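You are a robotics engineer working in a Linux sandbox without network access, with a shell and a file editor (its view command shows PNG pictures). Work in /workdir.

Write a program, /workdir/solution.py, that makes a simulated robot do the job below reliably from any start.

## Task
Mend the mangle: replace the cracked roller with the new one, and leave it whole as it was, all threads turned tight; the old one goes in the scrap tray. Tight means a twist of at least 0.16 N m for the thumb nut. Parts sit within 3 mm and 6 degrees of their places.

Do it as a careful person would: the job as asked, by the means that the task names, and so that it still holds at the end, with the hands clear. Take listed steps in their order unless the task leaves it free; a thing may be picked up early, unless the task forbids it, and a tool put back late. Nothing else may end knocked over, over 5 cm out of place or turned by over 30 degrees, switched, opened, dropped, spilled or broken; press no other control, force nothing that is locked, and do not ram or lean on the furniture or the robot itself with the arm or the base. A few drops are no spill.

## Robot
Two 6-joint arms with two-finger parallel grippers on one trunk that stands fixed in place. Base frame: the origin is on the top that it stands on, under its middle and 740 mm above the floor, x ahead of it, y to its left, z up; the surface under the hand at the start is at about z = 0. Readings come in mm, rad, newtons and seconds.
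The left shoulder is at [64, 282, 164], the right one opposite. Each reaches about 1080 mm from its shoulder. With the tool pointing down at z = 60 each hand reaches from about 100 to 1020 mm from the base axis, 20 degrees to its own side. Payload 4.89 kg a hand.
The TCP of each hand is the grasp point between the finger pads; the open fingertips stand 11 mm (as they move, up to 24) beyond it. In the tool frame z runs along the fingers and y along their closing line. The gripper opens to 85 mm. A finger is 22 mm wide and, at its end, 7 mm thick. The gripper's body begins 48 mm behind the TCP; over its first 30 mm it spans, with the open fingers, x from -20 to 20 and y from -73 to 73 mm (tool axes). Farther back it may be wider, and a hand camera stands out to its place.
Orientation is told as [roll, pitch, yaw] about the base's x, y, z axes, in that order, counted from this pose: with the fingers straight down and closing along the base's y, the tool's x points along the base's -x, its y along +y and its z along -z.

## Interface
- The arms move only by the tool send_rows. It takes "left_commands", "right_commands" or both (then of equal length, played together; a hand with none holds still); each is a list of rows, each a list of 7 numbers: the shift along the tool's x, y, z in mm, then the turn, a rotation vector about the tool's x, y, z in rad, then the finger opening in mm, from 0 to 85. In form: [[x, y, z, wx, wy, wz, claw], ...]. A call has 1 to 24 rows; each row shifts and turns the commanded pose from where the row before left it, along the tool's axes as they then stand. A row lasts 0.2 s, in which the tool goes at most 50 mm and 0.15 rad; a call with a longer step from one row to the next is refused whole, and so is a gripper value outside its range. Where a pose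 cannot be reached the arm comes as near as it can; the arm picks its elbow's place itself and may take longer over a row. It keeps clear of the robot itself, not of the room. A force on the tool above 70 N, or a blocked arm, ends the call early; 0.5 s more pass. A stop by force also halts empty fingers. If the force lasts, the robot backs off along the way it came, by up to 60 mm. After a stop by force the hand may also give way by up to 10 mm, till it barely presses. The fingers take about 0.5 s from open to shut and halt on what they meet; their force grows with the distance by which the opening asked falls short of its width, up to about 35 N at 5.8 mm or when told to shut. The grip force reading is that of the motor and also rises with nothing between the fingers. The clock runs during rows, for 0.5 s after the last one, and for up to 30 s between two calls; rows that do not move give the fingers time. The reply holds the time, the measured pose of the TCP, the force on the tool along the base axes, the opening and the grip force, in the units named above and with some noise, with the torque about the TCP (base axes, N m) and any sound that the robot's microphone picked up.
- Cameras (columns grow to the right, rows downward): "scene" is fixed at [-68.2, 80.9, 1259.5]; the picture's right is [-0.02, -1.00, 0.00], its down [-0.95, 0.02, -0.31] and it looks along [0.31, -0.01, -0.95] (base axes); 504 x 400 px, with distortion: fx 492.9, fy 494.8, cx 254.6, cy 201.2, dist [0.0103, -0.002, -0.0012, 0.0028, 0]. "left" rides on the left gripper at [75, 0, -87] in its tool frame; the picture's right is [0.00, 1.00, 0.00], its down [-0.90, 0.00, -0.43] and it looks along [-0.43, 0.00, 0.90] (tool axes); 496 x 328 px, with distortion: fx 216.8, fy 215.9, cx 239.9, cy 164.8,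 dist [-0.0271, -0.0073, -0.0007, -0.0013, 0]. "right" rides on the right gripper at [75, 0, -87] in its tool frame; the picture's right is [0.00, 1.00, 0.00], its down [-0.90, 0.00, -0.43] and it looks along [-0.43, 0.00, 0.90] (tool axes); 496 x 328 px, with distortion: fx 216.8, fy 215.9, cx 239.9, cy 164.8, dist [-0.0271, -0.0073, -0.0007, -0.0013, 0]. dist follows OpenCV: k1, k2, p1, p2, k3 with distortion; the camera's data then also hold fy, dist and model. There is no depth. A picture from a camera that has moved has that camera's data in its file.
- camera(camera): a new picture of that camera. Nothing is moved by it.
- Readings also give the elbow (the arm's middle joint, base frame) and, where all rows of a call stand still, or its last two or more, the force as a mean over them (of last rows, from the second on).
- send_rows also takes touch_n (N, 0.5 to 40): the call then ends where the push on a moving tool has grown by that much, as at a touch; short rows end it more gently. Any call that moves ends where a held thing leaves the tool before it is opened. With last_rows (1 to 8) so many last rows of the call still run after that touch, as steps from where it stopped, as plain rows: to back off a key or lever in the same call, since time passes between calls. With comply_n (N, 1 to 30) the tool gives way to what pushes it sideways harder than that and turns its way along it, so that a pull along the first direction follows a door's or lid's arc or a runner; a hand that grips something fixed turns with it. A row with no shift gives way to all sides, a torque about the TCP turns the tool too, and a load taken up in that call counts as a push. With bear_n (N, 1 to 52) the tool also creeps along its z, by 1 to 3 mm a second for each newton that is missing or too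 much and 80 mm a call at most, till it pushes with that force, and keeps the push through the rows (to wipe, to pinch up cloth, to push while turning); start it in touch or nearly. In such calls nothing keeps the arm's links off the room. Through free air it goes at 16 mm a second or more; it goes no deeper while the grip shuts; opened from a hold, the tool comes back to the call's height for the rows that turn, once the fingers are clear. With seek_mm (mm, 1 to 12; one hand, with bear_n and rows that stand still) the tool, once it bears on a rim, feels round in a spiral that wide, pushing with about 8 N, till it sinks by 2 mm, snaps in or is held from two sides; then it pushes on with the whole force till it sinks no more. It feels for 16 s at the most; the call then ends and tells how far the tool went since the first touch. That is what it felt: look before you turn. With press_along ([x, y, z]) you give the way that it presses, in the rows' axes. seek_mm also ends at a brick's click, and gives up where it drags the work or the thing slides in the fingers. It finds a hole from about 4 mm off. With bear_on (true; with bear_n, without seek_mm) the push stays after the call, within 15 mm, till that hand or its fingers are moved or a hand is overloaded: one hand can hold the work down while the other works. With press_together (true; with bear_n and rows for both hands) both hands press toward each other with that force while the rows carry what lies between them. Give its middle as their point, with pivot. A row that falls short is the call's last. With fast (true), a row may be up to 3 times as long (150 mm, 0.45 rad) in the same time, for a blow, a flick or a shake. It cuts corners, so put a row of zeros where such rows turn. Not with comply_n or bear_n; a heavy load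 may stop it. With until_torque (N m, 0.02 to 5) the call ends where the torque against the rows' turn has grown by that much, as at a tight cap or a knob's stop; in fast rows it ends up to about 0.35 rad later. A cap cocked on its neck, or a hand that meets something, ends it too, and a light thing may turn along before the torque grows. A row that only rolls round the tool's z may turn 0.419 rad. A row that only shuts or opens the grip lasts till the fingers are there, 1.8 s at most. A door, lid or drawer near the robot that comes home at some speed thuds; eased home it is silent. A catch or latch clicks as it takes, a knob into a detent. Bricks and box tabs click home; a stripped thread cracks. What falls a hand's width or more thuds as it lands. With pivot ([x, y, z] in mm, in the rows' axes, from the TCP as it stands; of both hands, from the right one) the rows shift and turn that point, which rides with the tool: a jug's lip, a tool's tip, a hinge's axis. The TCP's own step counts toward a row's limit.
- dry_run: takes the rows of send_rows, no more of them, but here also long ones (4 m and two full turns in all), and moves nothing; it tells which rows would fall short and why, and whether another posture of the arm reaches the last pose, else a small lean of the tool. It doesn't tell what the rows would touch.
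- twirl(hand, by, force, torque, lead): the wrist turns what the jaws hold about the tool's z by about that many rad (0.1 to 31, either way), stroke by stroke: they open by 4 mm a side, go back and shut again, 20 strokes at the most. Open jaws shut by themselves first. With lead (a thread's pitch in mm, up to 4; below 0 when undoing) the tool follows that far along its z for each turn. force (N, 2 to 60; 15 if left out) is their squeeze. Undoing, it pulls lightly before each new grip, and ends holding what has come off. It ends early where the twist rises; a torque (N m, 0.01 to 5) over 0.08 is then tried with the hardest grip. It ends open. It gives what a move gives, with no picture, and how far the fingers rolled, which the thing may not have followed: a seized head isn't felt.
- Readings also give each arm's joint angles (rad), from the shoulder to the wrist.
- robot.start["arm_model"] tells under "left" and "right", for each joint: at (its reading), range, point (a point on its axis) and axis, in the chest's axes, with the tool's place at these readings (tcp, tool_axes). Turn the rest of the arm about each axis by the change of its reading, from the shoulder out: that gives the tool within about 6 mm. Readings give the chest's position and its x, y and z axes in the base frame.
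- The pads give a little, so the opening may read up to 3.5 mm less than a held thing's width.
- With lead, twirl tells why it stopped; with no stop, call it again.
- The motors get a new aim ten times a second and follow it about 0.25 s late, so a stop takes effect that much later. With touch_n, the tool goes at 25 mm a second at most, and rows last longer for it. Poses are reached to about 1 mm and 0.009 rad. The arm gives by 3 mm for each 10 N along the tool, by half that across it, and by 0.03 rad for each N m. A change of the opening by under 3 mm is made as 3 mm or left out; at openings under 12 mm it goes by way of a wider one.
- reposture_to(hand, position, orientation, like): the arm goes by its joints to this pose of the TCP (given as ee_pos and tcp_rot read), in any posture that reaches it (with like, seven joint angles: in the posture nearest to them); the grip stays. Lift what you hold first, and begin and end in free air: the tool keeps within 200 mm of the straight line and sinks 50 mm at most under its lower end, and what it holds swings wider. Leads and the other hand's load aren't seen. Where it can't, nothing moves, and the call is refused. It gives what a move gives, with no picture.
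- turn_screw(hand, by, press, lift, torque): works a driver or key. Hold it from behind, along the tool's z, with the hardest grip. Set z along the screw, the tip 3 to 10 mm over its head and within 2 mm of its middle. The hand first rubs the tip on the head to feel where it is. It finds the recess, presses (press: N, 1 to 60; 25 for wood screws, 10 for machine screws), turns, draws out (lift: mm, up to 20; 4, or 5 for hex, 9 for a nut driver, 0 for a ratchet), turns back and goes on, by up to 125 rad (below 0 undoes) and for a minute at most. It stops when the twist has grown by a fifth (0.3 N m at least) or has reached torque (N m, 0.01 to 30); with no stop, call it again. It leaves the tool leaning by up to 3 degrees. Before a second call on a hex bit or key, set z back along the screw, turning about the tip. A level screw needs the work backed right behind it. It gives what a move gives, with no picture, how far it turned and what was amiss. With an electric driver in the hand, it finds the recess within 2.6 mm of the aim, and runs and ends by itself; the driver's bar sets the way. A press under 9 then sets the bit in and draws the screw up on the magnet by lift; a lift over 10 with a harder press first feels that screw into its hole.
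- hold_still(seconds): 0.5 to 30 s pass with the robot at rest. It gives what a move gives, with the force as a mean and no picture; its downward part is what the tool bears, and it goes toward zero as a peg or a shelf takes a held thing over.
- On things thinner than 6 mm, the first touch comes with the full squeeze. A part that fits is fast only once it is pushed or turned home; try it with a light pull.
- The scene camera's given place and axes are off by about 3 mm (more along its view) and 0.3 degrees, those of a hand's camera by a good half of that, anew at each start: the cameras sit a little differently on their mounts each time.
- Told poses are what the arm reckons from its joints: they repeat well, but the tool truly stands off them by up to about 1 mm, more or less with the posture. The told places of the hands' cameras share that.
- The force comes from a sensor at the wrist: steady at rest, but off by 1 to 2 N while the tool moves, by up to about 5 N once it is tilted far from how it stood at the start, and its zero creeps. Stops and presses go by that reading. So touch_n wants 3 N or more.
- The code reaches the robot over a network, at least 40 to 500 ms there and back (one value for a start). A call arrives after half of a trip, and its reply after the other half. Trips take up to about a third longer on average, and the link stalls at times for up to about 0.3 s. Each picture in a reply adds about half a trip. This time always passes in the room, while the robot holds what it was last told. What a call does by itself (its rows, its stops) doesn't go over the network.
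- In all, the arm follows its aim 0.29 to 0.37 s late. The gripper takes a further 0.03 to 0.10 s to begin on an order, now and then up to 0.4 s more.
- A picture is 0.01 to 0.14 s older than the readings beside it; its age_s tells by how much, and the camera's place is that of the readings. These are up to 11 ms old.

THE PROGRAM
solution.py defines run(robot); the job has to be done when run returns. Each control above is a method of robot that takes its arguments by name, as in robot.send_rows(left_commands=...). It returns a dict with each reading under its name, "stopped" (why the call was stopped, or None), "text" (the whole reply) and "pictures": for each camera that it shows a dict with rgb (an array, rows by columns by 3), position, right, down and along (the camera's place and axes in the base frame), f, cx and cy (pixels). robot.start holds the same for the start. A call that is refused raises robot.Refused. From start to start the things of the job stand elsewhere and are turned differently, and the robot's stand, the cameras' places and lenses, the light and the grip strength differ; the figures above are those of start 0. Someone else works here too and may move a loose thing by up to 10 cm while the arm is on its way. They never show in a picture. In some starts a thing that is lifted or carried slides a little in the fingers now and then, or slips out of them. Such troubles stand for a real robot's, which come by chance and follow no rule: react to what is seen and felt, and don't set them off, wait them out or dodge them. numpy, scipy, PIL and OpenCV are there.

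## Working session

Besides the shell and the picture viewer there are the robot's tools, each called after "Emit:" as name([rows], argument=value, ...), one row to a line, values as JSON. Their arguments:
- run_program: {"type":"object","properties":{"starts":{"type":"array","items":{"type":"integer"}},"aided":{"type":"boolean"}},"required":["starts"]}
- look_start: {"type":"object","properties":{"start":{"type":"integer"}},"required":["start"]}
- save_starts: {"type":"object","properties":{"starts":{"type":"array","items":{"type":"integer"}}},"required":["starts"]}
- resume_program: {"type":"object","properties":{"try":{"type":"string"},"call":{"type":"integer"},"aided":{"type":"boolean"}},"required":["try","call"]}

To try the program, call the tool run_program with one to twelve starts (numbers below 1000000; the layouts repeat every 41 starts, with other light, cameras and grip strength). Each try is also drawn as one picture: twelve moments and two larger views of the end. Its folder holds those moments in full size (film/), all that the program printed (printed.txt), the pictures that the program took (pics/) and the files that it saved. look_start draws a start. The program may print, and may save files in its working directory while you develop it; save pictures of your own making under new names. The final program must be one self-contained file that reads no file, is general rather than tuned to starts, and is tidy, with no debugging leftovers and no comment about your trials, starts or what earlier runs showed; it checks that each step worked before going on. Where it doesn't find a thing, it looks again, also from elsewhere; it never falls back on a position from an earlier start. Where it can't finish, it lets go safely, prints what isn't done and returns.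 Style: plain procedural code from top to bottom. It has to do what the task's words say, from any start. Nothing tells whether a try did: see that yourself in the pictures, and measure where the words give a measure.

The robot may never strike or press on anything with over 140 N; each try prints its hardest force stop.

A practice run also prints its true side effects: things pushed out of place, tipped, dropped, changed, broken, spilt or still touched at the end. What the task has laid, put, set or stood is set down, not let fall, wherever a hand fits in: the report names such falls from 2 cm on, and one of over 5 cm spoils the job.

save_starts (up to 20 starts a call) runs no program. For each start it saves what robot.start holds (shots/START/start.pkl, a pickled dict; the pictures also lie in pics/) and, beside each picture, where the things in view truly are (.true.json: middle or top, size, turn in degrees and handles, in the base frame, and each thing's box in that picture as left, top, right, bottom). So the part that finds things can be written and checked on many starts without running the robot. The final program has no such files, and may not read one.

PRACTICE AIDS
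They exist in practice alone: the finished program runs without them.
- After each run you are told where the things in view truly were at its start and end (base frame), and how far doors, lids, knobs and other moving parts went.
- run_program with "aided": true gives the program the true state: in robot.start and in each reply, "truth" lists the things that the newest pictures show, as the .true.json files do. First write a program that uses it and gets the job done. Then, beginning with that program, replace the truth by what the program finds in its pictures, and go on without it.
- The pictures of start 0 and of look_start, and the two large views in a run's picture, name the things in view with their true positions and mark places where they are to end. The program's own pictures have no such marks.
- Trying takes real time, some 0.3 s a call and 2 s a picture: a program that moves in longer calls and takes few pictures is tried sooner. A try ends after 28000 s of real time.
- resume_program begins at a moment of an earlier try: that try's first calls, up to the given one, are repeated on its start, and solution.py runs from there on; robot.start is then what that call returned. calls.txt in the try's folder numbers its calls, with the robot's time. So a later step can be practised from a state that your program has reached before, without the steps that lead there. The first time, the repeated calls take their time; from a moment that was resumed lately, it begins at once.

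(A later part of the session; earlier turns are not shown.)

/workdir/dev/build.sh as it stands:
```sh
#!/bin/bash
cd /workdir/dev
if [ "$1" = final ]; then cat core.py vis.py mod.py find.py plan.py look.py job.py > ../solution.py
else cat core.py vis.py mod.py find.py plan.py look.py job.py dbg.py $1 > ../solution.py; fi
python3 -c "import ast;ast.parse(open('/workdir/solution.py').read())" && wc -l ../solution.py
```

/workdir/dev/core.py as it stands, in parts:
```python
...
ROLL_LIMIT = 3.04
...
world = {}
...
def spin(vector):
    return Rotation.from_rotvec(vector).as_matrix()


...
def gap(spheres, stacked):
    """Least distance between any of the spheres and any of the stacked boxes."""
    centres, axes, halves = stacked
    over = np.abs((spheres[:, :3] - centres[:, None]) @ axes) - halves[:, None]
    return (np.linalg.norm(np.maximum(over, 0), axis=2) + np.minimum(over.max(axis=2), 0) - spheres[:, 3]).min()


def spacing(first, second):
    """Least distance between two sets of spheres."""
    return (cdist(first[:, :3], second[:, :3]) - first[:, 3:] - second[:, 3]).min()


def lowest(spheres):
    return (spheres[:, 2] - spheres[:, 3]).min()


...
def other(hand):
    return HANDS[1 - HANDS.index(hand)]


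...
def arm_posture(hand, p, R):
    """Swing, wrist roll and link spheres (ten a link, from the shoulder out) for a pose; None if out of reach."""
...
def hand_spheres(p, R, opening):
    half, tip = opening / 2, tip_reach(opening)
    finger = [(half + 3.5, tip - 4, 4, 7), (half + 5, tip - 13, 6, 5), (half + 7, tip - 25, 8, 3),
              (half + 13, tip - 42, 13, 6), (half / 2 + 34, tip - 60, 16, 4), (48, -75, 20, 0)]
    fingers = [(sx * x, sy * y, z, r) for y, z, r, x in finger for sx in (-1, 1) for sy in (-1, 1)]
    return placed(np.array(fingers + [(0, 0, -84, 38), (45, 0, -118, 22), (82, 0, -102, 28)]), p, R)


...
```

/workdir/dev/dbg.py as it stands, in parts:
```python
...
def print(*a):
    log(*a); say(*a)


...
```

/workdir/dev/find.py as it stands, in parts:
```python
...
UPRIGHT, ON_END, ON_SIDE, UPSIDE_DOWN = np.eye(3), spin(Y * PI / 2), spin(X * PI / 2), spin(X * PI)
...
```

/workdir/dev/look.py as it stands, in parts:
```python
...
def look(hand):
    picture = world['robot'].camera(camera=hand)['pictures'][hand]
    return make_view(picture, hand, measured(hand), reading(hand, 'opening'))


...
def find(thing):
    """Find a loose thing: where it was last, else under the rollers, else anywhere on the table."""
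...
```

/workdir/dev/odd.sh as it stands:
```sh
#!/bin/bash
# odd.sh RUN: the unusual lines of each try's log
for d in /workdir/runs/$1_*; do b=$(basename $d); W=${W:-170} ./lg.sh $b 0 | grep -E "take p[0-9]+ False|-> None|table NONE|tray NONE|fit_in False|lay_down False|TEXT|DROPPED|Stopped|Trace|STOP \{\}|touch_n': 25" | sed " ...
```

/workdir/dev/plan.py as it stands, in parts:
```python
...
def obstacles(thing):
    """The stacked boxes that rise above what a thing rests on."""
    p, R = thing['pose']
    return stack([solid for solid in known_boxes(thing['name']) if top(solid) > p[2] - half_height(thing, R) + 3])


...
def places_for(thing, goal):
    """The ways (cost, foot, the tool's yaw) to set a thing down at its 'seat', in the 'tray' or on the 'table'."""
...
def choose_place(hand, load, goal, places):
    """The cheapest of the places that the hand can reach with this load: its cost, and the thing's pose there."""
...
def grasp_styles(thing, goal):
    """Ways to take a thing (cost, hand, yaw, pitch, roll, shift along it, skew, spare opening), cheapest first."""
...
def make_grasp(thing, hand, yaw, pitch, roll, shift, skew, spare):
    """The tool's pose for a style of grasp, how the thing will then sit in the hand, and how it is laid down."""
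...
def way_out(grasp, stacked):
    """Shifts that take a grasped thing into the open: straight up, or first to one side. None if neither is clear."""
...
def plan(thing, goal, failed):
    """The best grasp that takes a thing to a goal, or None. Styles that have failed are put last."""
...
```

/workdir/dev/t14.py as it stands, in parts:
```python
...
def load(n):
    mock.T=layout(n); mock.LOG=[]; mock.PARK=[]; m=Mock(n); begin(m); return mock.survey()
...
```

Emit:
run_program(starts=[700012,700013,700014,700015,700016,700017,700018,700019,700020,700021,700022,700023], aided=true)

```text
start 700012: the program ran to its end; ended at 1017 s after 474 calls; force stops 0; side effects: none; picture: runs/043_start700012/film.png
truly, at the start (base frame, mm): new roller middle [387.0, 258.0, 21.0], turned -4.0 degrees; bearing block middle [348.0, 150.0, 166.0], turned -90.0 degrees; bearing block middle [348.0, -50.0, 166.0], turned -90.0 degrees; yoke bar middle [347.0, 50.0, 201.0], turned -90.0 degrees; thumb nut middle [348.0, 187.0, 217.0], turned -90.0 degrees; thumb nut middle [348.0, -87.0, 217.0], turned -90.0 degrees; cracked roller middle [349.0, 50.0, 130.0], turned -90.0 degrees; scrap top [368.0, -295.0, 4.0], turned -90.0 degrees; cranked lower roller middle [348.0, 31.0, 84.0], turned to 0.0 degrees (shut 0.0, open 360.0); mangle leaflet middle [659.0, 354.0, 133.0], turned -86.0 degrees; scrap tray middle [368.0, -295.0, 15.0], turned -90.0 degrees
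truly, at the end (base frame, mm): new roller middle [349.0, 50.0, 130.0], turned 90.0 degrees; bearing block middle [348.0, 150.0, 166.0], turned -90.0 degrees; yoke bar middle [347.0, 50.0, 201.0], turned -90.0 degrees; thumb nut middle [348.0, 187.0, 217.0], turned -114.0 degrees; cracked roller middle [368.0, -302.0, 25.0], turned 179.0 degrees; scrap top [369.0, -295.0, 4.0], turned -90.0 degrees
truly, parts that move: cranked lower roller turns from 0 (shut) to 360 (open) degrees: 0 at the start, 0 to 0.1 on the way, 0.1 at the end
the right nut is tight at 0.56 N m
the left nut is tight at 0.58 N m
The mangle is mended.

start 700013: the program ran to its end; ended at 1070 s after 498 calls; force stops 0; side effects: none; picture: runs/043_start700013/film.png
truly, at the start (base frame, mm): new roller middle [202.0, 159.0, 21.0], turned -114.0 degrees; bearing block middle [298.0, 100.0, 166.0], turned -90.0 degrees; bearing block middle [298.0, -100.0, 166.0], turned -90.0 degrees; yoke bar middle [297.0, 0.0, 201.0], turned -90.0 degrees; thumb nut middle [298.0, 137.0, 217.0], turned -90.0 degrees; thumb nut middle [298.0, -137.0, 217.0], turned -90.0 degrees; cracked roller middle [299.0, 0.0, 130.0], turned -90.0 degrees; scrap top [318.0, -345.0, 4.0], turned -90.0 degrees; cranked lower roller middle [298.0, -19.0, 84.0], turned to 0.0 degrees (shut 0.0, open 360.0)
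truly, at the end (base frame, mm): new roller middle [297.0, 0.0, 130.0], turned 90.0 degrees; bearing block middle [299.0, 100.0, 166.0], turned -90.0 degrees; bearing block middle [299.0, -100.0, 166.0], turned -90.0 degrees; yoke bar middle [298.0, 1.0, 201.0], turned -90.0 degrees; thumb nut middle [298.0, 137.0, 217.0], turned -144.0 degrees; thumb nut middle [298.0, -137.0, 217.0], turned 65.0 degrees; cracked roller middle [316.0, -349.0, 25.0], turned 180.0 degrees
truly, parts that move: cranked lower roller turns from 0 (shut) to 360 (open) degrees: 0 at the start, -0.1 to 0 on the way, -0.1 at the end
the right nut is tight at 0.56 N m
the left nut is tight at 0.59 N m
The mangle is mended.

start 700014: the program ran to its end; ended at 919 s after 485 calls; force stops 0; side effects: none; picture: runs/043_start700014/film.png
truly, at the start (base frame, mm): new roller middle [323.0, 283.0, 21.0], turned 9.0 degrees; bearing block middle [348.0, 150.0, 166.0], turned -90.0 degrees; bearing block middle [348.0, -50.0, 166.0], turned -90.0 degrees; yoke bar middle [347.0, 50.0, 201.0], turned -90.0 degrees; thumb nut middle [348.0, 187.0, 217.0], turned -90.0 degrees; thumb nut middle [348.0, -87.0, 217.0], turned -90.0 degrees; cracked roller middle [349.0, 50.0, 130.0], turned -90.0 degrees; scrap top [368.0, -295.0, 4.0], turned -90.0 degrees; cranked lower roller middle [348.0, 31.0, 84.0], turned to 0.0 degrees (shut 0.0, open 360.0)
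truly, at the end (base frame, mm): new roller middle [348.0, 50.0, 130.0], turned 90.0 degrees; bearing block middle [347.0, 149.0, 166.0], turned -90.0 degrees; bearing block middle [349.0, -49.0, 166.0], turned -90.0 degrees; yoke bar middle [348.0, 50.0, 201.0], turned -90.0 degrees; thumb nut middle [348.0, 187.0, 217.0], turned -68.0 degrees; thumb nut middle [348.0, -87.0, 217.0], turned 81.0 degrees; cracked roller middle [368.0, -294.0, 25.0], turned -179.0 degrees; scrap top [368.0, -295.0, 4.0], turned -90.0 degrees
truly, parts that move: cranked lower roller turns from 0 (shut) to 360 (open) degrees: 0 at the start, -0.5 to 0 on the way, -0.4 at the end
the right nut is tight at 0.59 N m
the left nut is tight at 0.62 N m
The mangle is mended.

start 700015: the program ran to its end; ended at 934 s after 480 calls; force stops 0; side effects: none; picture: runs/043_start700015/film.png
truly, at the start (base frame, mm): new roller middle [271.0, 258.0, 21.0], turned 174.0 degrees; bearing block middle [348.0, 150.0, 166.0], turned -90.0 degrees; bearing block middle [348.0, -50.0, 166.0], turned -90.0 degrees; yoke bar middle [347.0, 50.0, 201.0], turned -90.0 degrees; thumb nut middle [348.0, 187.0, 217.0], turned -90.0 degrees; thumb nut middle [348.0, -87.0, 217.0], turned -90.0 degrees; cracked roller middle [349.0, 50.0, 130.0], turned -90.0 degrees; scrap top [368.0, -295.0, 4.0], turned -90.0 degrees; cranked lower roller middle [348.0, 31.0, 84.0], turned to 0.0 degrees (shut 0.0, open 360.0); scrap tray middle [368.0, -295.0, 15.0], turned -90.0 degrees
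truly, at the end (base frame, mm): new roller middle [349.0, 51.0, 130.0], turned -90.0 degrees; bearing block middle [347.0, 150.0, 166.0], turned -90.0 degrees; bearing block middle [347.0, -50.0, 166.0], turned -90.0 degrees; yoke bar middle [348.0, 50.0, 201.0], turned -90.0 degrees; thumb nut middle [348.0, 187.0, 217.0], turned -70.0 degrees; thumb nut middle [348.0, -87.0, 217.0], turned 36.0 degrees; cracked roller middle [369.0, -295.0, 25.0], turned -180.0 degrees; scrap top [368.0, -295.0, 4.0], turned -90.0 degrees
truly, parts that move: cranked lower roller turns from 0 (shut) to 360 (open) degrees: 0 at the start, 0 to 0.1 on the way, 0.1 at the end
the right nut is tight at 0.54 N m
the left nut is tight at 0.54 N m
The mangle is mended.

start 700016: the program ran to its end; ended at 1044 s after 460 calls; force stops 0; side effects: none; picture: runs/043_start700016/film.png
truly, at the start (base frame, mm): new roller middle [344.0, 265.0, 21.0], turned 155.0 degrees; bearing block middle [348.0, 150.0, 166.0], turned -90.0 degrees; bearing block middle [348.0, -50.0, 166.0], turned -90.0 degrees; yoke bar middle [347.0, 50.0, 201.0], turned -90.0 degrees; thumb nut middle [348.0, 187.0, 217.0], turned -90.0 degrees; thumb nut middle [348.0, -87.0, 217.0], turned -90.0 degrees; cracked roller middle [349.0, 50.0, 130.0], turned -90.0 degrees; scrap top [368.0, -295.0, 4.0], turned -90.0 degrees; mangle leaflet middle [620.0, 462.0, 133.0], turned -95.0 degrees; roller cradle middle [358.0, 380.0, 13.0], turned 0.0 degrees; cranked lower roller middle [348.0, 31.0, 84.0], turned to 0.0 degrees (shut 0.0, open 360.0)
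truly, at the end (base frame, mm): new roller middle [348.0, 50.0, 130.0], turned -90.0 degrees; bearing block middle [348.0, 150.0, 166.0], turned -90.0 degrees; bearing block middle [348.0, -50.0, 166.0], turned -90.0 degrees; yoke bar middle [349.0, 51.0, 201.0], turned -90.0 degrees; thumb nut middle [348.0, 187.0, 217.0], turned -103.0 degrees; thumb nut middle [348.0, -87.0, 217.0], turned -143.0 degrees; cracked roller middle [368.0, -301.0, 25.0], turned -180.0 degrees; scrap top [368.0, -295.0, 4.0], turned -90.0 degrees
truly, parts that move: cranked lower roller turns from 0 (shut) to 360 (open) degrees: 0 at the start, 0 to 0.3 on the way, 0.3 at the end
the right nut is tight at 0.57 N m
the left nut is tight at 0.51 N m
Stopped: the right hand cannot get clear. Not done:

start 700017: the program ran to its end; ended at 981 s after 499 calls; force stops 0; side effects: none; picture: runs/043_start700017/film.png
truly, at the start (base frame, mm): new roller middle [422.0, 295.0, 21.0], turned -173.0 degrees; bearing block middle [348.0, 150.0, 166.0], turned -90.0 degrees; bearing block middle [348.0, -50.0, 166.0], turned -90.0 degrees; yoke bar middle [347.0, 50.0, 201.0], turned -90.0 degrees; thumb nut middle [348.0, 187.0, 217.0], turned -90.0 degrees; thumb nut middle [348.0, -87.0, 217.0], turned -90.0 degrees; cracked roller middle [349.0, 50.0, 130.0], turned -90.0 degrees; scrap top [368.0, -295.0, 4.0], turned -90.0 degrees; cranked lower roller middle [348.0, 31.0, 84.0], turned to 0.0 degrees (shut 0.0, open 360.0)
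truly, at the end (base frame, mm): new roller middle [349.0, 50.0, 130.0], turned -90.0 degrees; bearing block middle [348.0, 150.0, 166.0], turned -90.0 degrees; bearing block middle [348.0, -50.0, 166.0], turned -90.0 degrees; yoke bar middle [347.0, 50.0, 201.0], turned -90.0 degrees; thumb nut middle [348.0, 187.0, 217.0], turned -69.0 degrees; thumb nut middle [348.0, -87.0, 217.0], turned 85.0 degrees; cracked roller middle [368.0, -299.0, 25.0], turned 180.0 degrees; scrap top [368.0, -295.0, 4.0], turned -90.0 degrees
truly, parts that move: cranked lower roller turns from 0 (shut) to 360 (open) degrees: 0 at the start, 0 to 0 on the way, 0 at the end
the right nut is tight at 0.52 N m
the left nut is tight at 0.55 N m
The mangle is mended.

start 700018: the program ran to its end; ended at 1036 s after 545 calls; force stops 0; side effects: none; picture: runs/043_start700018/film.png
truly, at the start (base frame, mm): new roller middle [331.0, 373.0, 36.0], turned 35.0 degrees; bearing block middle [298.0, 150.0, 166.0], turned -90.0 degrees; bearing block middle [298.0, -50.0, 166.0], turned -90.0 degrees; yoke bar middle [298.0, 50.0, 201.0], turned -90.0 degrees; thumb nut middle [298.0, 187.0, 217.0], turned -90.0 degrees; thumb nut middle [298.0, -87.0, 217.0], turned -90.0 degrees; cracked roller middle [298.0, 50.0, 130.0], turned -90.0 degrees; scrap top [318.0, -295.0, 4.0], turned -90.0 degrees; mangle leaflet middle [583.0, 479.0, 133.0], turned -84.0 degrees; cranked lower roller middle [298.0, 31.0, 84.0], turned to 0.0 degrees (shut 0.0, open 360.0); roller cradle middle [331.0, 373.0, 13.0], turned 35.0 degrees
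truly, at the end (base frame, mm): new roller middle [299.0, 49.0, 130.0], turned -90.0 degrees; bearing block middle [298.0, 150.0, 166.0], turned -90.0 degrees; bearing block middle [297.0, -50.0, 166.0], turned -90.0 degrees; yoke bar middle [298.0, 51.0, 201.0], turned -90.0 degrees; thumb nut middle [298.0, 187.0, 217.0], turned 65.0 degrees; thumb nut middle [298.0, -87.0, 217.0], turned -139.0 degrees; cracked roller middle [321.0, -297.0, 25.0], turned -180.0 degrees
truly, parts that move: cranked lower roller turns from 0 (shut) to 360 (open) degrees: 0 at the start, 0 to 0.4 on the way, 0.4 at the end
the right nut is tight at 0.49 N m
the left nut is tight at 0.64 N m
The mangle is mended.

start 700019: the program ran to its end; ended at 998 s after 497 calls; force stops 0; side effects: none; picture: runs/043_start700019/film.png
truly, at the start (base frame, mm): new roller middle [352.0, 316.0, 36.0], turned -14.0 degrees; bearing block middle [348.0, 150.0, 166.0], turned -90.0 degrees; bearing block middle [348.0, -50.0, 166.0], turned -90.0 degrees; yoke bar middle [348.0, 50.0, 201.0], turned -90.0 degrees; thumb nut middle [348.0, 187.0, 217.0], turned -90.0 degrees; thumb nut middle [348.0, -87.0, 217.0], turned -90.0 degrees; cracked roller middle [348.0, 50.0, 130.0], turned -90.0 degrees; scrap top [368.0, -295.0, 4.0], turned -90.0 degrees; cranked lower roller middle [348.0, 31.0, 84.0], turned to 0.0 degrees (shut 0.0, open 360.0)
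truly, at the end (base frame, mm): new roller middle [349.0, 51.0, 130.0], turned 90.0 degrees; bearing block middle [347.0, 150.0, 166.0], turned -90.0 degrees; yoke bar middle [348.0, 50.0, 201.0], turned -90.0 degrees; thumb nut middle [348.0, 187.0, 217.0], turned -113.0 degrees; cracked roller middle [367.0, -300.0, 25.0], turned -180.0 degrees; scrap top [368.0, -295.0, 4.0], turned -90.0 degrees
truly, parts that move: cranked lower roller turns from 0 (shut) to 360 (open) degrees: 0 at the start, -0.4 to 0 on the way, -0.4 at the end
the right nut is tight at 0.66 N m
the left nut is tight at 0.44 N m
The mangle is mended.

start 700020: the program ran to its end; ended at 1052 s after 469 calls; force stops 0; side effects: none; picture: runs/043_start700020/film.png
truly, at the start (base frame, mm): new roller middle [442.0, 308.0, 36.0], turned 28.0 degrees; bearing block middle [348.0, 150.0, 166.0], turned -90.0 degrees; bearing block middle [348.0, -50.0, 166.0], turned -90.0 degrees; yoke bar middle [348.0, 50.0, 201.0], turned -90.0 degrees; thumb nut middle [348.0, 187.0, 217.0], turned -90.0 degrees; thumb nut middle [348.0, -87.0, 217.0], turned -90.0 degrees; cracked roller middle [348.0, 50.0, 130.0], turned -90.0 degrees; scrap top [368.0, -295.0, 4.0], turned -90.0 degrees; cranked lower roller middle [348.0, 31.0, 84.0], turned to 0.0 degrees (shut 0.0, open 360.0)
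truly, at the end (base frame, mm): new roller middle [349.0, 48.0, 130.0], turned -90.0 degrees; bearing block middle [347.0, 149.0, 166.0], turned -90.0 degrees; bearing block middle [347.0, -50.0, 166.0], turned -90.0 degrees; yoke bar middle [349.0, 50.0, 201.0], turned -90.0 degrees; thumb nut middle [348.0, 187.0, 217.0], turned 66.0 degrees; thumb nut middle [348.0, -87.0, 217.0], turned 37.0 degrees; cracked roller middle [367.0, -293.0, 25.0], turned -179.0 degrees; scrap top [368.0, -295.0, 4.0], turned -90.0 degrees
truly, parts that move: cranked lower roller turns from 0 (shut) to 360 (open) degrees: 0 at the start, -0.6 to 0 on the way, -0.6 at the end
the right nut is tight at 0.53 N m
the left nut is tight at 0.45 N m
The mangle is mended.

start 700021: the program ran to its end; ended at 965 s after 496 calls; force stops 0; side effects: none; picture: runs/043_start700021/film.png
truly, at the start (base frame, mm): new roller middle [274.0, 246.0, 21.0], turned 16.0 degrees; bearing block middle [348.0, 150.0, 166.0], turned -90.0 degrees; bearing block middle [348.0, -50.0, 166.0], turned -90.0 degrees; yoke bar middle [347.0, 50.0, 201.0], turned -90.0 degrees; thumb nut middle [348.0, 187.0, 217.0], turned -90.0 degrees; thumb nut middle [348.0, -87.0, 217.0], turned -90.0 degrees; cracked roller middle [349.0, 50.0, 130.0], turned -90.0 degrees; scrap top [368.0, -295.0, 4.0], turned -90.0 degrees; cranked lower roller middle [348.0, 31.0, 84.0], turned to 0.0 degrees (shut 0.0, open 360.0); mangle leaflet middle [595.0, 332.0, 133.0], turned -87.0 degrees
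truly, at the end (base frame, mm): new roller middle [348.0, 51.0, 130.0], turned -90.0 degrees; bearing block middle [348.0, 150.0, 166.0], turned -90.0 degrees; bearing block middle [348.0, -50.0, 166.0], turned -90.0 degrees; yoke bar middle [347.0, 50.0, 201.0], turned -90.0 degrees; thumb nut middle [348.0, 187.0, 217.0], turned 66.0 degrees; thumb nut middle [348.0, -87.0, 217.0], turned -22.0 degrees; cracked roller middle [369.0, -292.0, 25.0], turned -179.0 degrees; scrap top [368.0, -295.0, 4.0], turned -90.0 degrees
truly, parts that move: cranked lower roller turns from 0 (shut) to 360 (open) degrees: 0 at the start, -0.6 to 0 on the way, -0.6 at the end
the right nut is tight at 0.60 N m
the left nut is tight at 0.59 N m
The mangle is mended.

start 700022: the program ran to its end; ended at 1211 s after 598 calls; force stops 0; side effects: none; picture: runs/043_start700022/film.png
truly, at the start (base frame, mm): new roller middle [335.0, 369.0, 21.0], turned 5.0 degrees; bearing block middle [298.0, 50.0, 166.0], turned -90.0 degrees; bearing block middle [298.0, -150.0, 166.0], turned -90.0 degrees; yoke bar middle [297.0, -50.0, 201.0], turned -90.0 degrees; thumb nut middle [298.0, 87.0, 217.0], turned -90.0 degrees; thumb nut middle [298.0, -187.0, 217.0], turned -90.0 degrees; cracked roller middle [299.0, -50.0, 130.0], turned -90.0 degrees; scrap top [318.0, -395.0, 4.0], turned -90.0 degrees; cranked lower roller middle [298.0, -69.0, 84.0], turned to 0.0 degrees (shut 0.0, open 360.0)
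truly, at the end (base frame, mm): new roller middle [299.0, -49.0, 130.0], turned -90.0 degrees; bearing block middle [297.0, 50.0, 166.0], turned -90.0 degrees; bearing block middle [297.0, -150.0, 166.0], turned -90.0 degrees; yoke bar middle [299.0, -50.0, 201.0], turned -90.0 degrees; thumb nut middle [298.0, 87.0, 217.0], turned -100.0 degrees; thumb nut middle [298.0, -187.0, 217.0], turned 66.0 degrees; cracked roller middle [316.0, -403.0, 25.0], turned -180.0 degrees; scrap top [318.0, -395.0, 4.0], turned -90.0 degrees
truly, parts that move: cranked lower roller turns from 0 (shut) to 360 (open) degrees: 0 at the start, 0 to 0.2 on the way, 0.2 at the end
DROPPED the right block
the right nut is tight at 0.54 N m
the left nut is tight at 0.48 N m
The mangle is mended.

start 700023: the program ran to its end; ended at 1557 s after 696 calls; force stops 0; side effects: none; picture: runs/043_start700023/film.png
truly, at the start (base frame, mm): new roller middle [552.0, 116.0, 21.0], turned -81.0 degrees; bearing block middle [348.0, 50.0, 166.0], turned -90.0 degrees; bearing block middle [348.0, -150.0, 166.0], turned -90.0 degrees; yoke bar middle [347.0, -50.0, 201.0], turned -90.0 degrees; thumb nut middle [348.0, 87.0, 217.0], turned -90.0 degrees; thumb nut middle [348.0, -187.0, 217.0], turned -90.0 degrees; cracked roller middle [349.0, -50.0, 130.0], turned -90.0 degrees; scrap top [368.0, -395.0, 4.0], turned -90.0 degrees; cranked lower roller middle [348.0, -69.0, 84.0], turned to 0.0 degrees (shut 0.0, open 360.0); mangle leaflet middle [674.0, 313.0, 133.0], turned -93.0 degrees
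truly, at the end (base frame, mm): new roller middle [347.0, -49.0, 130.0], turned 90.0 degrees; bearing block middle [370.0, 313.0, 18.0], turned 90.0 degrees; bearing block middle [227.0, -252.0, 27.0], turned -180.0 degrees; yoke bar middle [589.0, -252.0, 8.0], turned -90.0 degrees; thumb nut middle [470.0, -253.0, 8.0], turned 68.0 degrees; cracked roller middle [369.0, -401.0, 25.0], turned -179.0 degrees; cranked lower roller middle [348.0, -69.0, 84.0], turned to -0.1 degrees (shut 0.0, open 360.0); scrap tray middle [368.0, -395.0, 15.0], turned -90.0 degrees
truly, parts that move: cranked lower roller turns from 0 (shut) to 360 (open) degrees: 0 at the start, -0.1 to 0 on the way, -0.1 at the end
DROPPED the yoke
DROPPED the left block
Stopped: the right block could not be brought to the seat. Not done: the right block (seat), the left block (seat), the yoke (seat), the right nut (seat), the right nut (tightened), the left nut (seat), the left nut (tightened)
```

```bash
cd /workdir/dev && ./build.sh final && ./odd.sh 043 | cut -c1-200 | head -60; cat lg.sh; tail -8 ../runs/043_start700016/log.txt | cut -c1-260; grep survey ../runs/043_start700016/log.txt | cut -c1-500
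```

```text
1623 ../solution.py
013 548 take p13 False [201.4 157.8 21. ] yaw 65.8 z [0. 0. 1.] | err [ 51.4 -28.2 -0. ] tyaw 143.0 tilt 64 r [180.5, 166.7, 74.5] [-0.396, -0.004, 1.148] F[0.4, 0.6, -0.8] o
015 628 sight p25 x1 right nut [ 230.9 -150.5 10. ] -> None {'thumb nut', 'centre': [231, -150, 8], 'yaw': 38, 'tilt': 0, 'foot_top_z': [0, 16]} 0.2s
015 634 sight p26 x1 right nut [347.7 49.8 10. ] -> None {'thumb nut', 'centre': [500, 90, 8], 'yaw': 114, 'tilt': 0, 'foot_top_z': [0, 16]} 0.4s
016 1044 STOP {} none r [332, -260.2, 480.2] [-0.003, -0.002, 0.03] F[0.2, 0.4, 0.6] op 84.7 
016 1044 TEXT right joints allow a turn about tool's z of: [2.967, -2.967]
016 1044 Stopped: right hand cannot get clear. Not done: 
017 491 take p13 False [420.4 294. 21. ] yaw -172.7 z [0. 0. 1.] | err [59.4 1. 0. ] tyaw -173.0 tilt 7 l [420.8, 294, 74.1] [0.002, 0.003, 0.133] F[1, -0.3, -0.6] op 58.4 
019 647 take p23 False [589.4 -61.3 8. ] yaw 90.0 z [0. 0. 1.] | err [44.4 85.7 0. ] tyaw -90.0 tilt 0 r [589, -61.5, 71] [0, -0.003, 1.571] F[0.2, 0.3, -0.4] op 48.0 
021 657 take p25 False [ 470.2 -149.5 8. ] yaw -0.0 z [0. 0. 1.] | err [-0.8 0.5 0. ] tyaw 65.0 tilt 0 r [470.1, -149.9, 71.4] [0, 0, -0.003] F[-0.1, -0.2, -0.4] op 45.2 
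022 574 DROPPED right block r [314.1, -150, 315.3] [0, 0, -1.492] F[0, 0.2, -0.4] op 0.0 heard: thud
022 596 take p16 False r [298.3, -149.6, 235.8] [0.007, -0.002, -1.571] F[0, 0.6, -0.9] op 48.3 
022 614 take p16 False r [297.8, -149.8, 235.8] [0.002, 0, 1.571] F[0.1, 0.2, -0.6] op 47.9 
022 620 sight p17 x1 right block [ 298.1 -150.1 10. ] -> None {'bearing block', 'centre': [613, -100, 13], 'yaw': -142, 'tilt': 90, 'foot_top_z': [0, 25]} 0.2s
022 626 sight p18 x1 right block [298.1 -50.1 10. ] -> None {'bearing block', 'centre': [290, 169, 27], 'yaw': 90, 'tilt': 0, 'foot_top_z': [0, 54]} 0.2s
023 342 DROPPED yoke r [589.8, -252.2, 154] [0.002, -0.007, 1.573] F[0.2, -0.2, -0.4] op 0.0 heard: thud
023 455 DROPPED left block r [349.9, 167, 111.6] [0.002, -0.003, -1.568] F[0.9, 0.2, 0.2] op 0.0 heard: thud
023 467 sight p11 x1 left block [350. 166.9 10. ] -> None {'bearing block', 'centre': [370, 313, 18], 'yaw': 90, 'tilt': 78, 'foot_top_z': [0, 37]} 0.4s
023 480 sight p12 x1 left block [348.1 -50.5 10. ] -> None {'bearing block', 'centre': [231, -253, 27], 'yaw': -180, 'tilt': 0, 'foot_top_z': [0, 54]} 0.2s
023 1553 Stopped: right block could not be brought to seat. Not done: right block (seat), left block (seat), yoke (seat), right nut (seat), right nut (tightened), left nut (s
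#!/bin/bash
# lg.sh dir from-time [to-time]
grep -v regrip /workdir/runs/$1/log.txt | awk -v a=$2 -v b=${3:-99999} '$1+0>=a && $1+0<=b' | sed -e "s/stopped in row [0-9]* (right hand): //; s/the force on the tool changed by as much as was asked; the *r* *//; s/'name': //; s/'size': \[[^]]*\], //; s/\.0\([],]\)/\1/g; s/  */ /g; s/the //g" | sed -e "s,force on tool changed by as much as was asked; r ,,; s, T\[[^]]*\],," | cut -c1-${W:-190}
1003   regrip 219.5 [ 0.2 -0.3  0.9] r [348.2, 186.8, 238.5] [-0.004, -0.003, -2.461] F[0.0, -0.1, 1.0] T[-0.03, -0.04, -0.01] op 27.7 
1015   regrip 218.4 [-0.1 -0.1  0.7] r [347.8, 186.5, 237.3] [-0.005, 0.0, -2.459] F[-0.3, 0.4, 0.6] T[-0.04, -0.04, -0.01] op 27.7 
1019   STOP {'until_torque': 0.15} stopped in row 14 (right hand): the torque grew by the amount asked; the commanded pose is r [348.3, 186.6, 236.5] [0.0, 0.0, -0.45] F[-0.2, 0.4, 0.4] T[0.06, -0.02, -0.25] op 27.7 
1035   twist 0.51 r [348.2, 186.6, 236.5] [0.0, -0.002, -0.632] F[0.3, 0.5, 1.1] T[-0.08, 0.01, 0.51] op 27.7 
1038 the left nut is tight at 0.51 N m
1044   STOP {} none r [332.0, -260.2, 480.2] [-0.003, -0.002, 0.03] F[0.2, 0.4, 0.6] T[-0.02, 0.0, -0.01] op 84.7 
1044    TEXT right joints allow a turn about the tool's z of: [2.967, -2.967]
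1044 Stopped: the right hand cannot get clear. Not done: 
55 survey [347.9  49.6   0. ] -0.0011 right table [[129.55256923173954, -743.8412979380626], [796.1425508400099, 849.2300342326444]] crank [347.8 -87.4  88. ] room [array([ 0.,  0., 40.]), array([-28.,   0.,  92.]), array([-108.,    0.,  560.]), array([846.1,   0. , 500. ]), array([  0. , 899.2, 500. ]), array([595. , 464.6, 131. ]), array([686.7, 457.6, 133. ]), array([639.9, 461.2,  40. ])] {'the scrap tray': array([ 368., -299.,   15.]), 'the new roller': array([343.5, 265.1,  21. ]), 'the cr
```

View /workdir/runs/043_start700023/film.png

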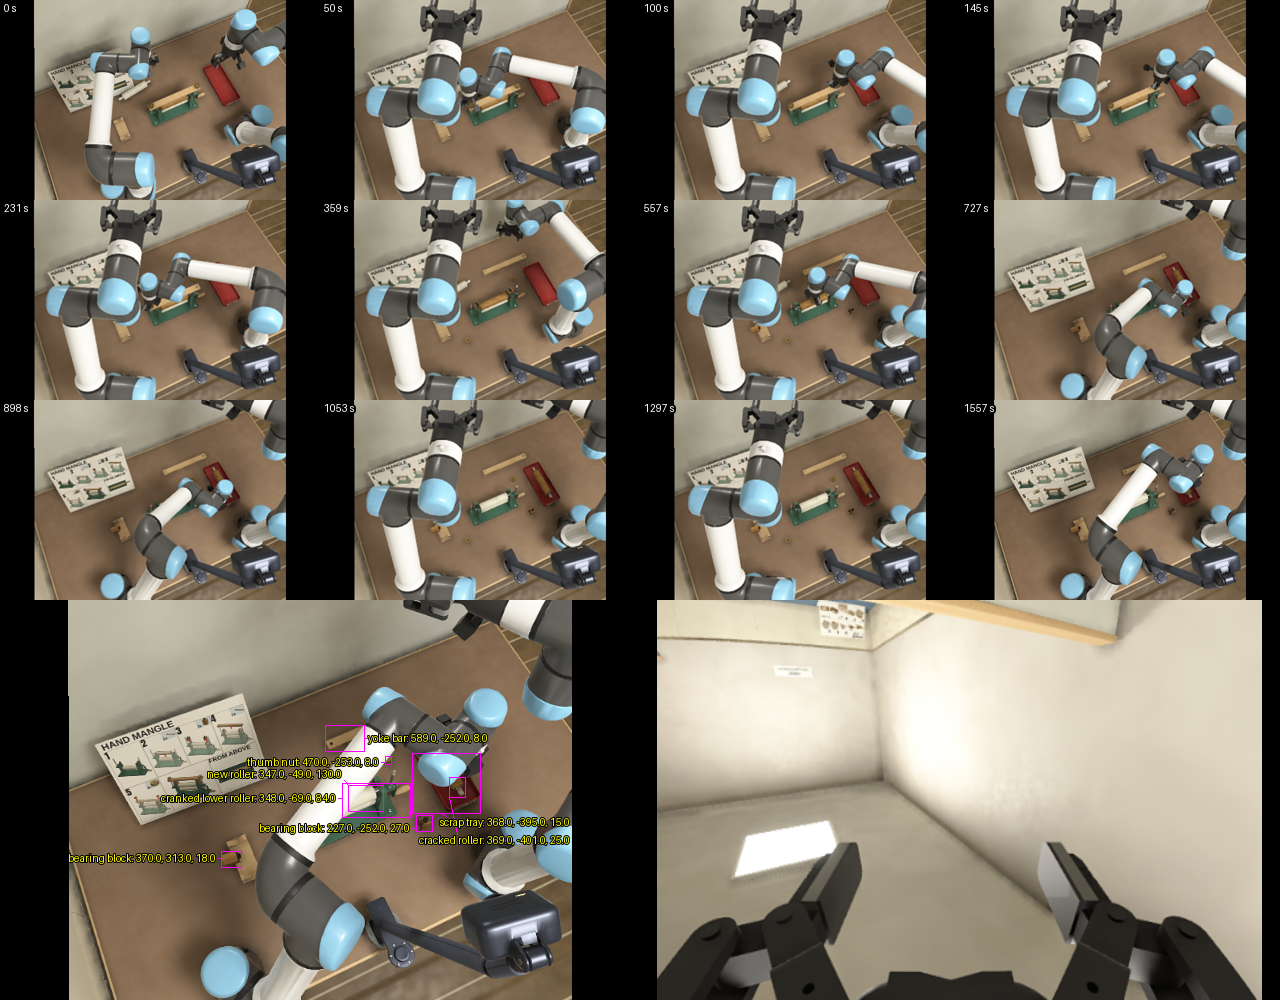

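```bash
cd /workdir/dev && W=230 ./lg.sh 043_start700023 380 900 | grep -v '^[0-9]* STOP' | head -70
```

```text
391 sight p10 x1 right nut [ 470.3 -252.8 10. ] -> [ 469.4 -253.5 8. ] yaw 0.0 z [0. 0. 1.] | err [-0.6 -0.5 0. ] tyaw 68.0 tilt 0 0.4s
391 == bring right block table
391 plan right block table right [ 347.9 -150.5 190.5] [ 0. 0. -90.1] jaw 48 off [ 0. 0. 24.5] way [[0, 0, 37]] 0.0s
408 take p10 True r [347.5, -150.5, 228] [0, -0.001, -1.572] F[0.4, 0.5, -0.2] op 31.8 
408 route right [ 347.9 -150.5 227.5] [ 230. -252.6 92.5] [array([ 347.9, -150.5, 315. ]), array([ 230. , -252.6, 315. ])] 2.1s
426 lay_down True [ 230. -252.6 27. ] [0.8 0. 0. ]
429 == bring left block table
429 plan left block table right [348.2 49.5 190.5] [ 0. 0. 89.9] jaw 48 off [ 0. 0. 24.5] way [[0, 0, 37]] 0.1s
445 take p10 True r [348, 49.1, 227.3] [-0.002, -0.003, 1.567] F[0, 0.5, -0.8] op 31.8 
455 DROPPED left block r [349.9, 167, 111.6] [0.002, -0.003, -1.568] F[0.9, 0.2, 0.2] op 0.0 heard: thud
467 sight p11 x1 left block [350. 166.9 10. ] -> None {'bearing block', 'centre': [370, 313, 18], 'yaw': 90, 'tilt': 78, 'foot_top_z': [0, 37]} 0.4s
480 sight p12 x1 left block [348.1 -50.5 10. ] -> None {'bearing block', 'centre': [231, -253, 27], 'yaw': -180, 'tilt': 0, 'foot_top_z': [0, 54]} 0.2s
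521 sight p14 x1 left block [372.3 317.9 10. ] -> [370.6 319.5 12. ] yaw 80.3 z [0.2 1. 0. ] | err [ 0.6 6.5 -6. ] tyaw 90.0 tilt 78 0.5s
528 sight p15 x2 left block [370.6 319.5 12. ] -> [372.4 319.4 12. ] yaw 84.2 z [0.1 1. 0. ] | err [ 2.4 6.4 -6. ] tyaw 90.0 tilt 78 1.1s
536 sight p16 x3 left block [372.4 319.4 12. ] -> [371.5 313.5 12. ] yaw -96.0 z [-0.1 -1. 0. ] | err [ 1.5 0.5 -6. ] tyaw 90.0 tilt 78 2.1s
536 == bring cracked roller tray
548 make_out p17 scrap tray [ 368. -394.8 15. ] yaw 0.0 z [0. 0. 1.] | err [0. 0.2 0. ] tyaw -90.0 tilt 0
548 plan cracked roller tray right [348.1 -50.5 138. ] [ 0. 0. 89.9] jaw 58 off [0. 0. 8.] way [[0, 0, 57]] 0.0s
568 take p17 True r [347.5, -50.4, 195] [0.002, 0.002, 1.569] F[0.5, -0.4, -4.8] op 41.6 
580 lay_down True [ 368. -394.8 25. ] [ 1.1 -0. 0.9]
612 trace p21 cracked roller [ 369.1 -394.9 25.9] -> [ 368.6 -400.8 21. ] yaw 0.4 z [0. 0. 1.] | err [-0.4 0.2 -4. ] tyaw -179.0 tilt 20 table axis [1, 0.01, 0] 5.0s
622 make_out p22 scrap tray [ 368. -394.8 15. ] yaw 0.0 z [0. 0. 1.] | err [0. 0.2 0. ] tyaw -90.0 tilt 0
622 == bring new roller seat
630 sight p23 x1 new roller [552. 116.9 10. ] -> [551.5 115.6 21. ] yaw 98.9 z [0. 0. 1.] | err [-0.5 -0.4 0. ] tyaw -81.0 tilt 1 0.5s
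630 plan new roller seat left [544.2 129.6 33. ] [ 22.9 0. -81.1] jaw 58 off [-15. 0. 13.] way [[0, 0, 45]] 0.2s
666 take p24 True [551.5 117.4 21.3] yaw 99.2 z [0. 0. 1.] | err [-0.5 1.4 0.3] tyaw -81.0 tilt 1 l [544, 131.6, 77.8] [0.401, 0, -1.409] F[0.8, 0.4, -4.5] op 41.6 
676 hold p25 new roller [-15.4 -0. 14.9] tilt [-0. -0.2 0.2] err [ 1.5 -0.4 -0.6]
682 fit_in True [-0.5 0.2 0.1]
685 == bring right block seat
705 sight p26 x1 right block [ 230.8 -252.6 10. ] -> [ 230. -252.9 27. ] yaw -179.8 z [0. 0. 1.] | err [-1. 0.1 0. ] tyaw -180.0 tilt 0 0.5s
705 plan right block seat NONE 0.0s
705 plan right block table left [ 230. -252.9 51.5] [0. 0. 0.2] jaw 48 off [ 0. 0. 24.5] way [[0, 0, 45]] 0.1s
738 take p27 True [ 230. -252.6 27. ] yaw 180.0 z [0. 0. 1.] | err [-1. 0.4 0. ] tyaw -180.0 tilt 0 l [229.7, -253.1, 96.4] [-0.003, 0.001, -0.002] F[1.3, 1.3, -0.6] op 31.8 
750 lay_down True [ 230. -252.6 27. ] [-0.6 0.5 -0.2]
777 sight p28 x1 right block [ 229.4 -252.2 10. ] -> [ 226.9 -252.7 27. ] yaw 179.9 z [0. 0. 1.] | err [-1.1 -0.7 0. ] tyaw 0.0 tilt 0 0.5s
777 plan right block seat NONE 0.0s
777 plan right block table left [ 226.9 -252.7 51.5] [ 0. 0. -0.1] jaw 48 off [ 0. 0. 24.5] way [[0, 0, 45]] 0.1s
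811 take p29 True [ 226.9 -252.3 27. ] yaw -0.1 z [0. 0. 1.] | err [-1.1 -0.3 0. ] tyaw 0.0 tilt 0 l [226.5, -251.8, 96.8] [-0.002, -0.002, 0.003] F[0.9, 0.7, -0.1] op 31.8 
823 lay_down True [ 230. -252.6 27. ] [0.4 0.2 0.2]
850 sight p30 x1 right block [ 230.4 -252.5 10. ] -> [ 228.4 -252.9 27. ] yaw 179.8 z [0. 0. 1.] | err [-0.6 -0.9 0. ] tyaw 180.0 tilt 0 0.5s
850 plan right block seat NONE 0.0s
850 plan right block table left [ 228.4 -252.9 51.5] [ 0. 0. -0.2] jaw 48 off [ 0. 0. 24.5] way [[0, 0, 45]] 0.1s
883 take p31 True [ 228. -252.7 27. ] yaw 179.8 z [0. 0. 1.] | err [-1. -0.7 -0. ] tyaw 180.0 tilt 0 l [227.8, -252.5, 96] [-0.002, -0.002, -0.009] F[0.7, 1, -0.2] op 31.8 
895 lay_down True [ 230. -252.6 27. ] [-0.3 -0.2 -0.3]
```

```bash
cd /workdir/dev && export OMP_NUM_THREADS=1 && ls ../runs/043_start700023/ | grep -v '^p0' ; python3 - <<'E'
import pickle,numpy as np,glob
w,done=pickle.load(open(sorted(glob.glob('../runs/043_start700023/w*.pkl'))[-1],'rb'))
s=w['shoulder']['right']; print(s)
for p in ((230,-252.6),(230,-252.9),(226.9,-252.7),(228.4,-252.9)): print(p,np.hypot(p[0]-s[0],p[1]-s[1]))
E
tail -6 ../runs/043_start700016/calls.txt | cut -c1-400; cat mkres.py | head -40; cat resumed.py | tail -15
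```

```text
calls.txt
film
film.png
log.txt
pics
printed.txt
solution.py
w350.pkl
w463.pkl
[  60. -420.  164.]
(230, -252.6) 238.5849115095085
(230, -252.9) 238.37451625540848
(226.9, -252.7) 236.31525553802066
(228.4, -252.9) 237.23610602098492
455 1034.6 s send_rows
456 1036.4 s send_rows
457 1037.9 s send_rows
458 1039.2 s send_rows
459 1042.6 s send_rows
460 1044.2 s send_rows
# mkres.py RUN TIME [most]: builds solution.py to go on from the drop dumped at that time; prints the call to resume at
import sys,base64,subprocess,glob,re,zlib
d='/workdir/runs/'+sys.argv[1]; t=float(sys.argv[2]); most=int(sys.argv[3]) if len(sys.argv)>3 else 1
f=min(glob.glob(d+'/w*.pkl'),key=lambda f:abs(float(f.split('/w')[-1][:-4])-t)); t=float(f.split('/w')[-1][:-4])
b=base64.b64encode(zlib.compress(open(f,'rb').read())).decode()
open('/tmp/x.py','w').write(open('resumed.py').read()+f'''

def run(robot):
    import base64, zlib
    w, done = pickle.loads(zlib.decompress(base64.b64decode('{b}')))
    world.update(w, robot=Spy(robot), reply=robot.start)
    world['fixed'] = mangle_boxes((-1,)) + world['room']
    world['aim'] = {{hand: measured(hand) for hand in HANDS}}
    for thing in world['things']: thing.update(KINDS[thing['kind']])
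    go_on(robot, done, {most})
''')
subprocess.run(['./build.sh','/tmp/x.py'])
calls=[(abs(float(m[2])-t),m[0]) for m in re.finditer(r'^(\d+) ([\d.]+) s \w+',open(d+'/calls.txt').read(),re.M)]
print(f,min(calls)[1])
    things = {thing['name']: thing for thing in world['things']}
    nuts, blocks = ['the right nut', 'the left nut'], ['the right block', 'the left block']
    steps = [step for nut in nuts for step in ((nut, 'unscrewed'), (nut, 'table'))]
    steps += [(name, 'table') for name in ['the yoke'] + blocks] + [('the cracked roller', 'tray')]
    steps += [(name, 'seat') for name in ['the new roller'] + blocks + ['the yoke']]
    steps += [step for nut in nuts for step in ((nut, 'seat'), (nut, 'tightened'))]
    try:
        for name, goal in steps[done:done + most]:
            DBG['done'] = steps.index((name, goal))
            if goal == 'unscrewed': unscrew(things[name])
            elif goal == 'tightened': print(name, tighten(things[name]))
            else: bring(things[name], goal)
        print('went on to the end')
    except Exception:
        log(traceback.format_exc()); say(traceback.format_exc()[-600:])
```

```bash
cd /workdir/dev && export OMP_NUM_THREADS=1 && cat > /tmp/t43.py <<'E'
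import pickle,numpy as np
src=''.join(open(f).read() for f in 'core.py vis.py mod.py find.py plan.py look.py job.py'.split())
exec(src)
np.set_printoptions(suppress=True,precision=1,linewidth=200)
w,done=pickle.load(open('../runs/043_start700023/w463.pkl','rb'))
world.update(w)
t = {thing['name']: thing for thing in world['things']}
def lies(thing, p, yaw=0, rest=UPRIGHT, at='table'):
    thing.update(at=at, pose=(np.array(p, float), spin(Z * np.radians(yaw)) @ rest))
lies(t['the left block'],(371.5,313.5,12),-96,ON_SIDE)
lies(t['the cracked roller'], (368.6,-400.8,21),0.4, at='table'); t['the new roller'].update(at='seat', pose=t['the new roller']['seat'])
b=t['the right block']; lies(b,(230,-252.9,27),-179.8)
print(world['main'])
stacked=obstacles(b)
def parts(hand,p,R,jaw,stacked):
    posture=arm_posture(hand,p,R)
    if posture is None: return 'none'
    arm,bare=posture[2],hand_spheres(p,R,jaw); tool=bare
    return dict(roll=round(posture[1],2),v=np.array([gap(tool, stacked), gap(arm, stacked) - 6, lowest(arm) - 10, 7 + 100 * (ROLL_LIMIT - abs(posture[1])),
               spacing(np.vstack([arm[40:], bare]), world['feet']) - 15, spacing(tool, world['feet']) + 6,
               spacing(np.vstack([arm[40:], tool]), arm[:20]) - 22,
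               spacing(np.vstack([arm, tool]), world['resting'][other(hand)]) - 15]))
for cost,hand,*style in grasp_styles(b,'seat'):
    g=make_grasp(b,hand,*style)
    print(round(cost,1),hand,np.round(style,2))
    for back in (0,20,45,110): print('   ',back,parts(hand,g['p']-back*g['R'][:,2],g['R'],g['jaw'],stacked))
    print('    way',way_out(g,stacked), 'place',choose_place(hand,g,'seat',places_for(b,'seat')) is not None)
    for up in (130,200,240): print('    up',up,parts(hand,g['p']+up*Z,g['R'],g['width'],stacked))
print(plan(b,'seat',[]))
E
python3 /tmp/t43.py
```

```text
right
0.5 right [-3.1  0.   0.   0.   0.  16. ]
    0 none
    20 {'roll': np.float64(-2.97), 'v': array([ 40.9,  80.3,  88. ,  14.5,  42.8, 116.1,  44.3, 417.5])}
    45 {'roll': np.float64(-2.97), 'v': array([ 40.9,  80.3,  88. ,  14.5,  64.4, 116. ,  65.7, 417.5])}
    110 {'roll': np.float64(-2.97), 'v': array([ 48.6,  88.4,  88. ,  14.5, 100.5, 121.5,  84.7, 417.5])}
    way [array([ 0.,  0., 45.]), array([-0.1, 40. , 45. ]), array([-0.1, 40. , 45. ])] place True
    up 130 {'roll': np.float64(-2.97), 'v': array([ 59.3,  96.4,  88. ,  14.5, 107. , 128. ,  88.8, 417.5])}
    up 200 {'roll': np.float64(-2.97), 'v': array([106.6, 139. ,  88. ,  14.5, 134.5, 155.5, 106.9, 417.5])}
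    up 240 {'roll': np.float64(-2.97), 'v': array([118.3, 142.9,  88. ,  14.5, 149.9, 170.9, 123.9, 417.5])}
0.5 right [ 0.  0.  0.  0.  0. 16.]
    0 none
    20 {'roll': np.float64(0.18), 'v': array([ 61.5,  80.3,  88. , 293.4,  42.8,  89.1,   0.8, 417.5])}
    45 {'roll': np.float64(0.18), 'v': array([ 74.4,  80.3,  88. , 293.4,  64.4,  92.5,   5.4, 417.5])}
    110 {'roll': np.float64(0.18), 'v': array([ 86.8,  88.4,  88. , 293.4,  94.1, 115.1,  37.2, 417.5])}
    way [array([ 0.,  0., 45.]), array([-0.1, 40. , 45. ]), array([-0.1, 40. , 45. ])] place True
    up 130 {'roll': np.float64(0.18), 'v': array([ 95.6,  96.4,  88. , 293.4, 104.4, 125.4,  50.8, 417.5])}
    up 200 {'roll': np.float64(0.18), 'v': array([106.6, 139. ,  88. , 293.4, 134.5, 155.5, 106.4, 417.5])}
    up 240 {'roll': np.float64(0.18), 'v': array([118.3, 142.9,  88. , 293.4, 149.9, 170.9, 123.9, 417.5])}
2.5 right [-3.1  0.   0.   0.   0.  10. ]
    0 none
    20 {'roll': np.float64(-2.97), 'v': array([ 40.9,  80.3,  88. ,  14.5,  42.8, 116.1,  44.3, 417.5])}
    45 {'roll': np.float64(-2.97), 'v': array([ 40.9,  80.3,  88. ,  14.5,  64.4, 116. ,  65.7, 417.5])}
    110 {'roll': np.float64(-2.97), 'v': array([ 48.6,  88.4,  88. ,  14.5, 101.2, 122.2,  84.9, 417.5])}
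    way [array([ 0.,  0., 45.]), array([-0.1, 40. , 45. ]), array([-0.1, 40. , 45. ])] place True
    up 130 {'roll': np.float64(-2.97), 'v': array([ 59.3,  96.4,  88. ,  14.5, 107. , 128. ,  88.8, 417.5])}
    up 200 {'roll': np.float64(-2.97), 'v': array([106.6, 139. ,  88. ,  14.5, 134.5, 155.5, 106.9, 417.5])}
    up 240 {'roll': np.float64(-2.97), 'v': array([118.3, 142.9,  88. ,  14.5, 149.9, 170.9, 123.9, 417.5])}
2.5 right [ 0.  0.  0.  0.  0. 10.]
    0 none
    20 {'roll': np.float64(0.18), 'v': array([ 64. ,  80.3,  88. , 293.4,  42.8,  89.1,   0.8, 417.5])}
    45 {'roll': np.float64(0.18), 'v': array([ 76.1,  80.3,  88. , 293.4,  64.4,  92.5,   5.4, 417.5])}
    110 {'roll': np.float64(0.18), 'v': array([ 87.2,  88.4,  88. , 293.4,  94.1, 115.1,  37.2, 417.5])}
    way [array([ 0.,  0., 45.]), array([-0.1, 40. , 45. ]), array([-0.1, 40. , 45. ])] place True
    up 130 {'roll': np.float64(0.18), 'v': array([ 95.6,  96.4,  88. , 293.4, 104.4, 125.4,  50.8, 417.5])}
    up 200 {'roll': np.float64(0.18), 'v': array([106.6, 139. ,  88. , 293.4, 134.5, 155.5, 106.4, 417.5])}
    up 240 {'roll': np.float64(0.18), 'v': array([118.3, 142.9,  88. , 293.4, 149.9, 170.9, 123.9, 417.5])}
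None
```

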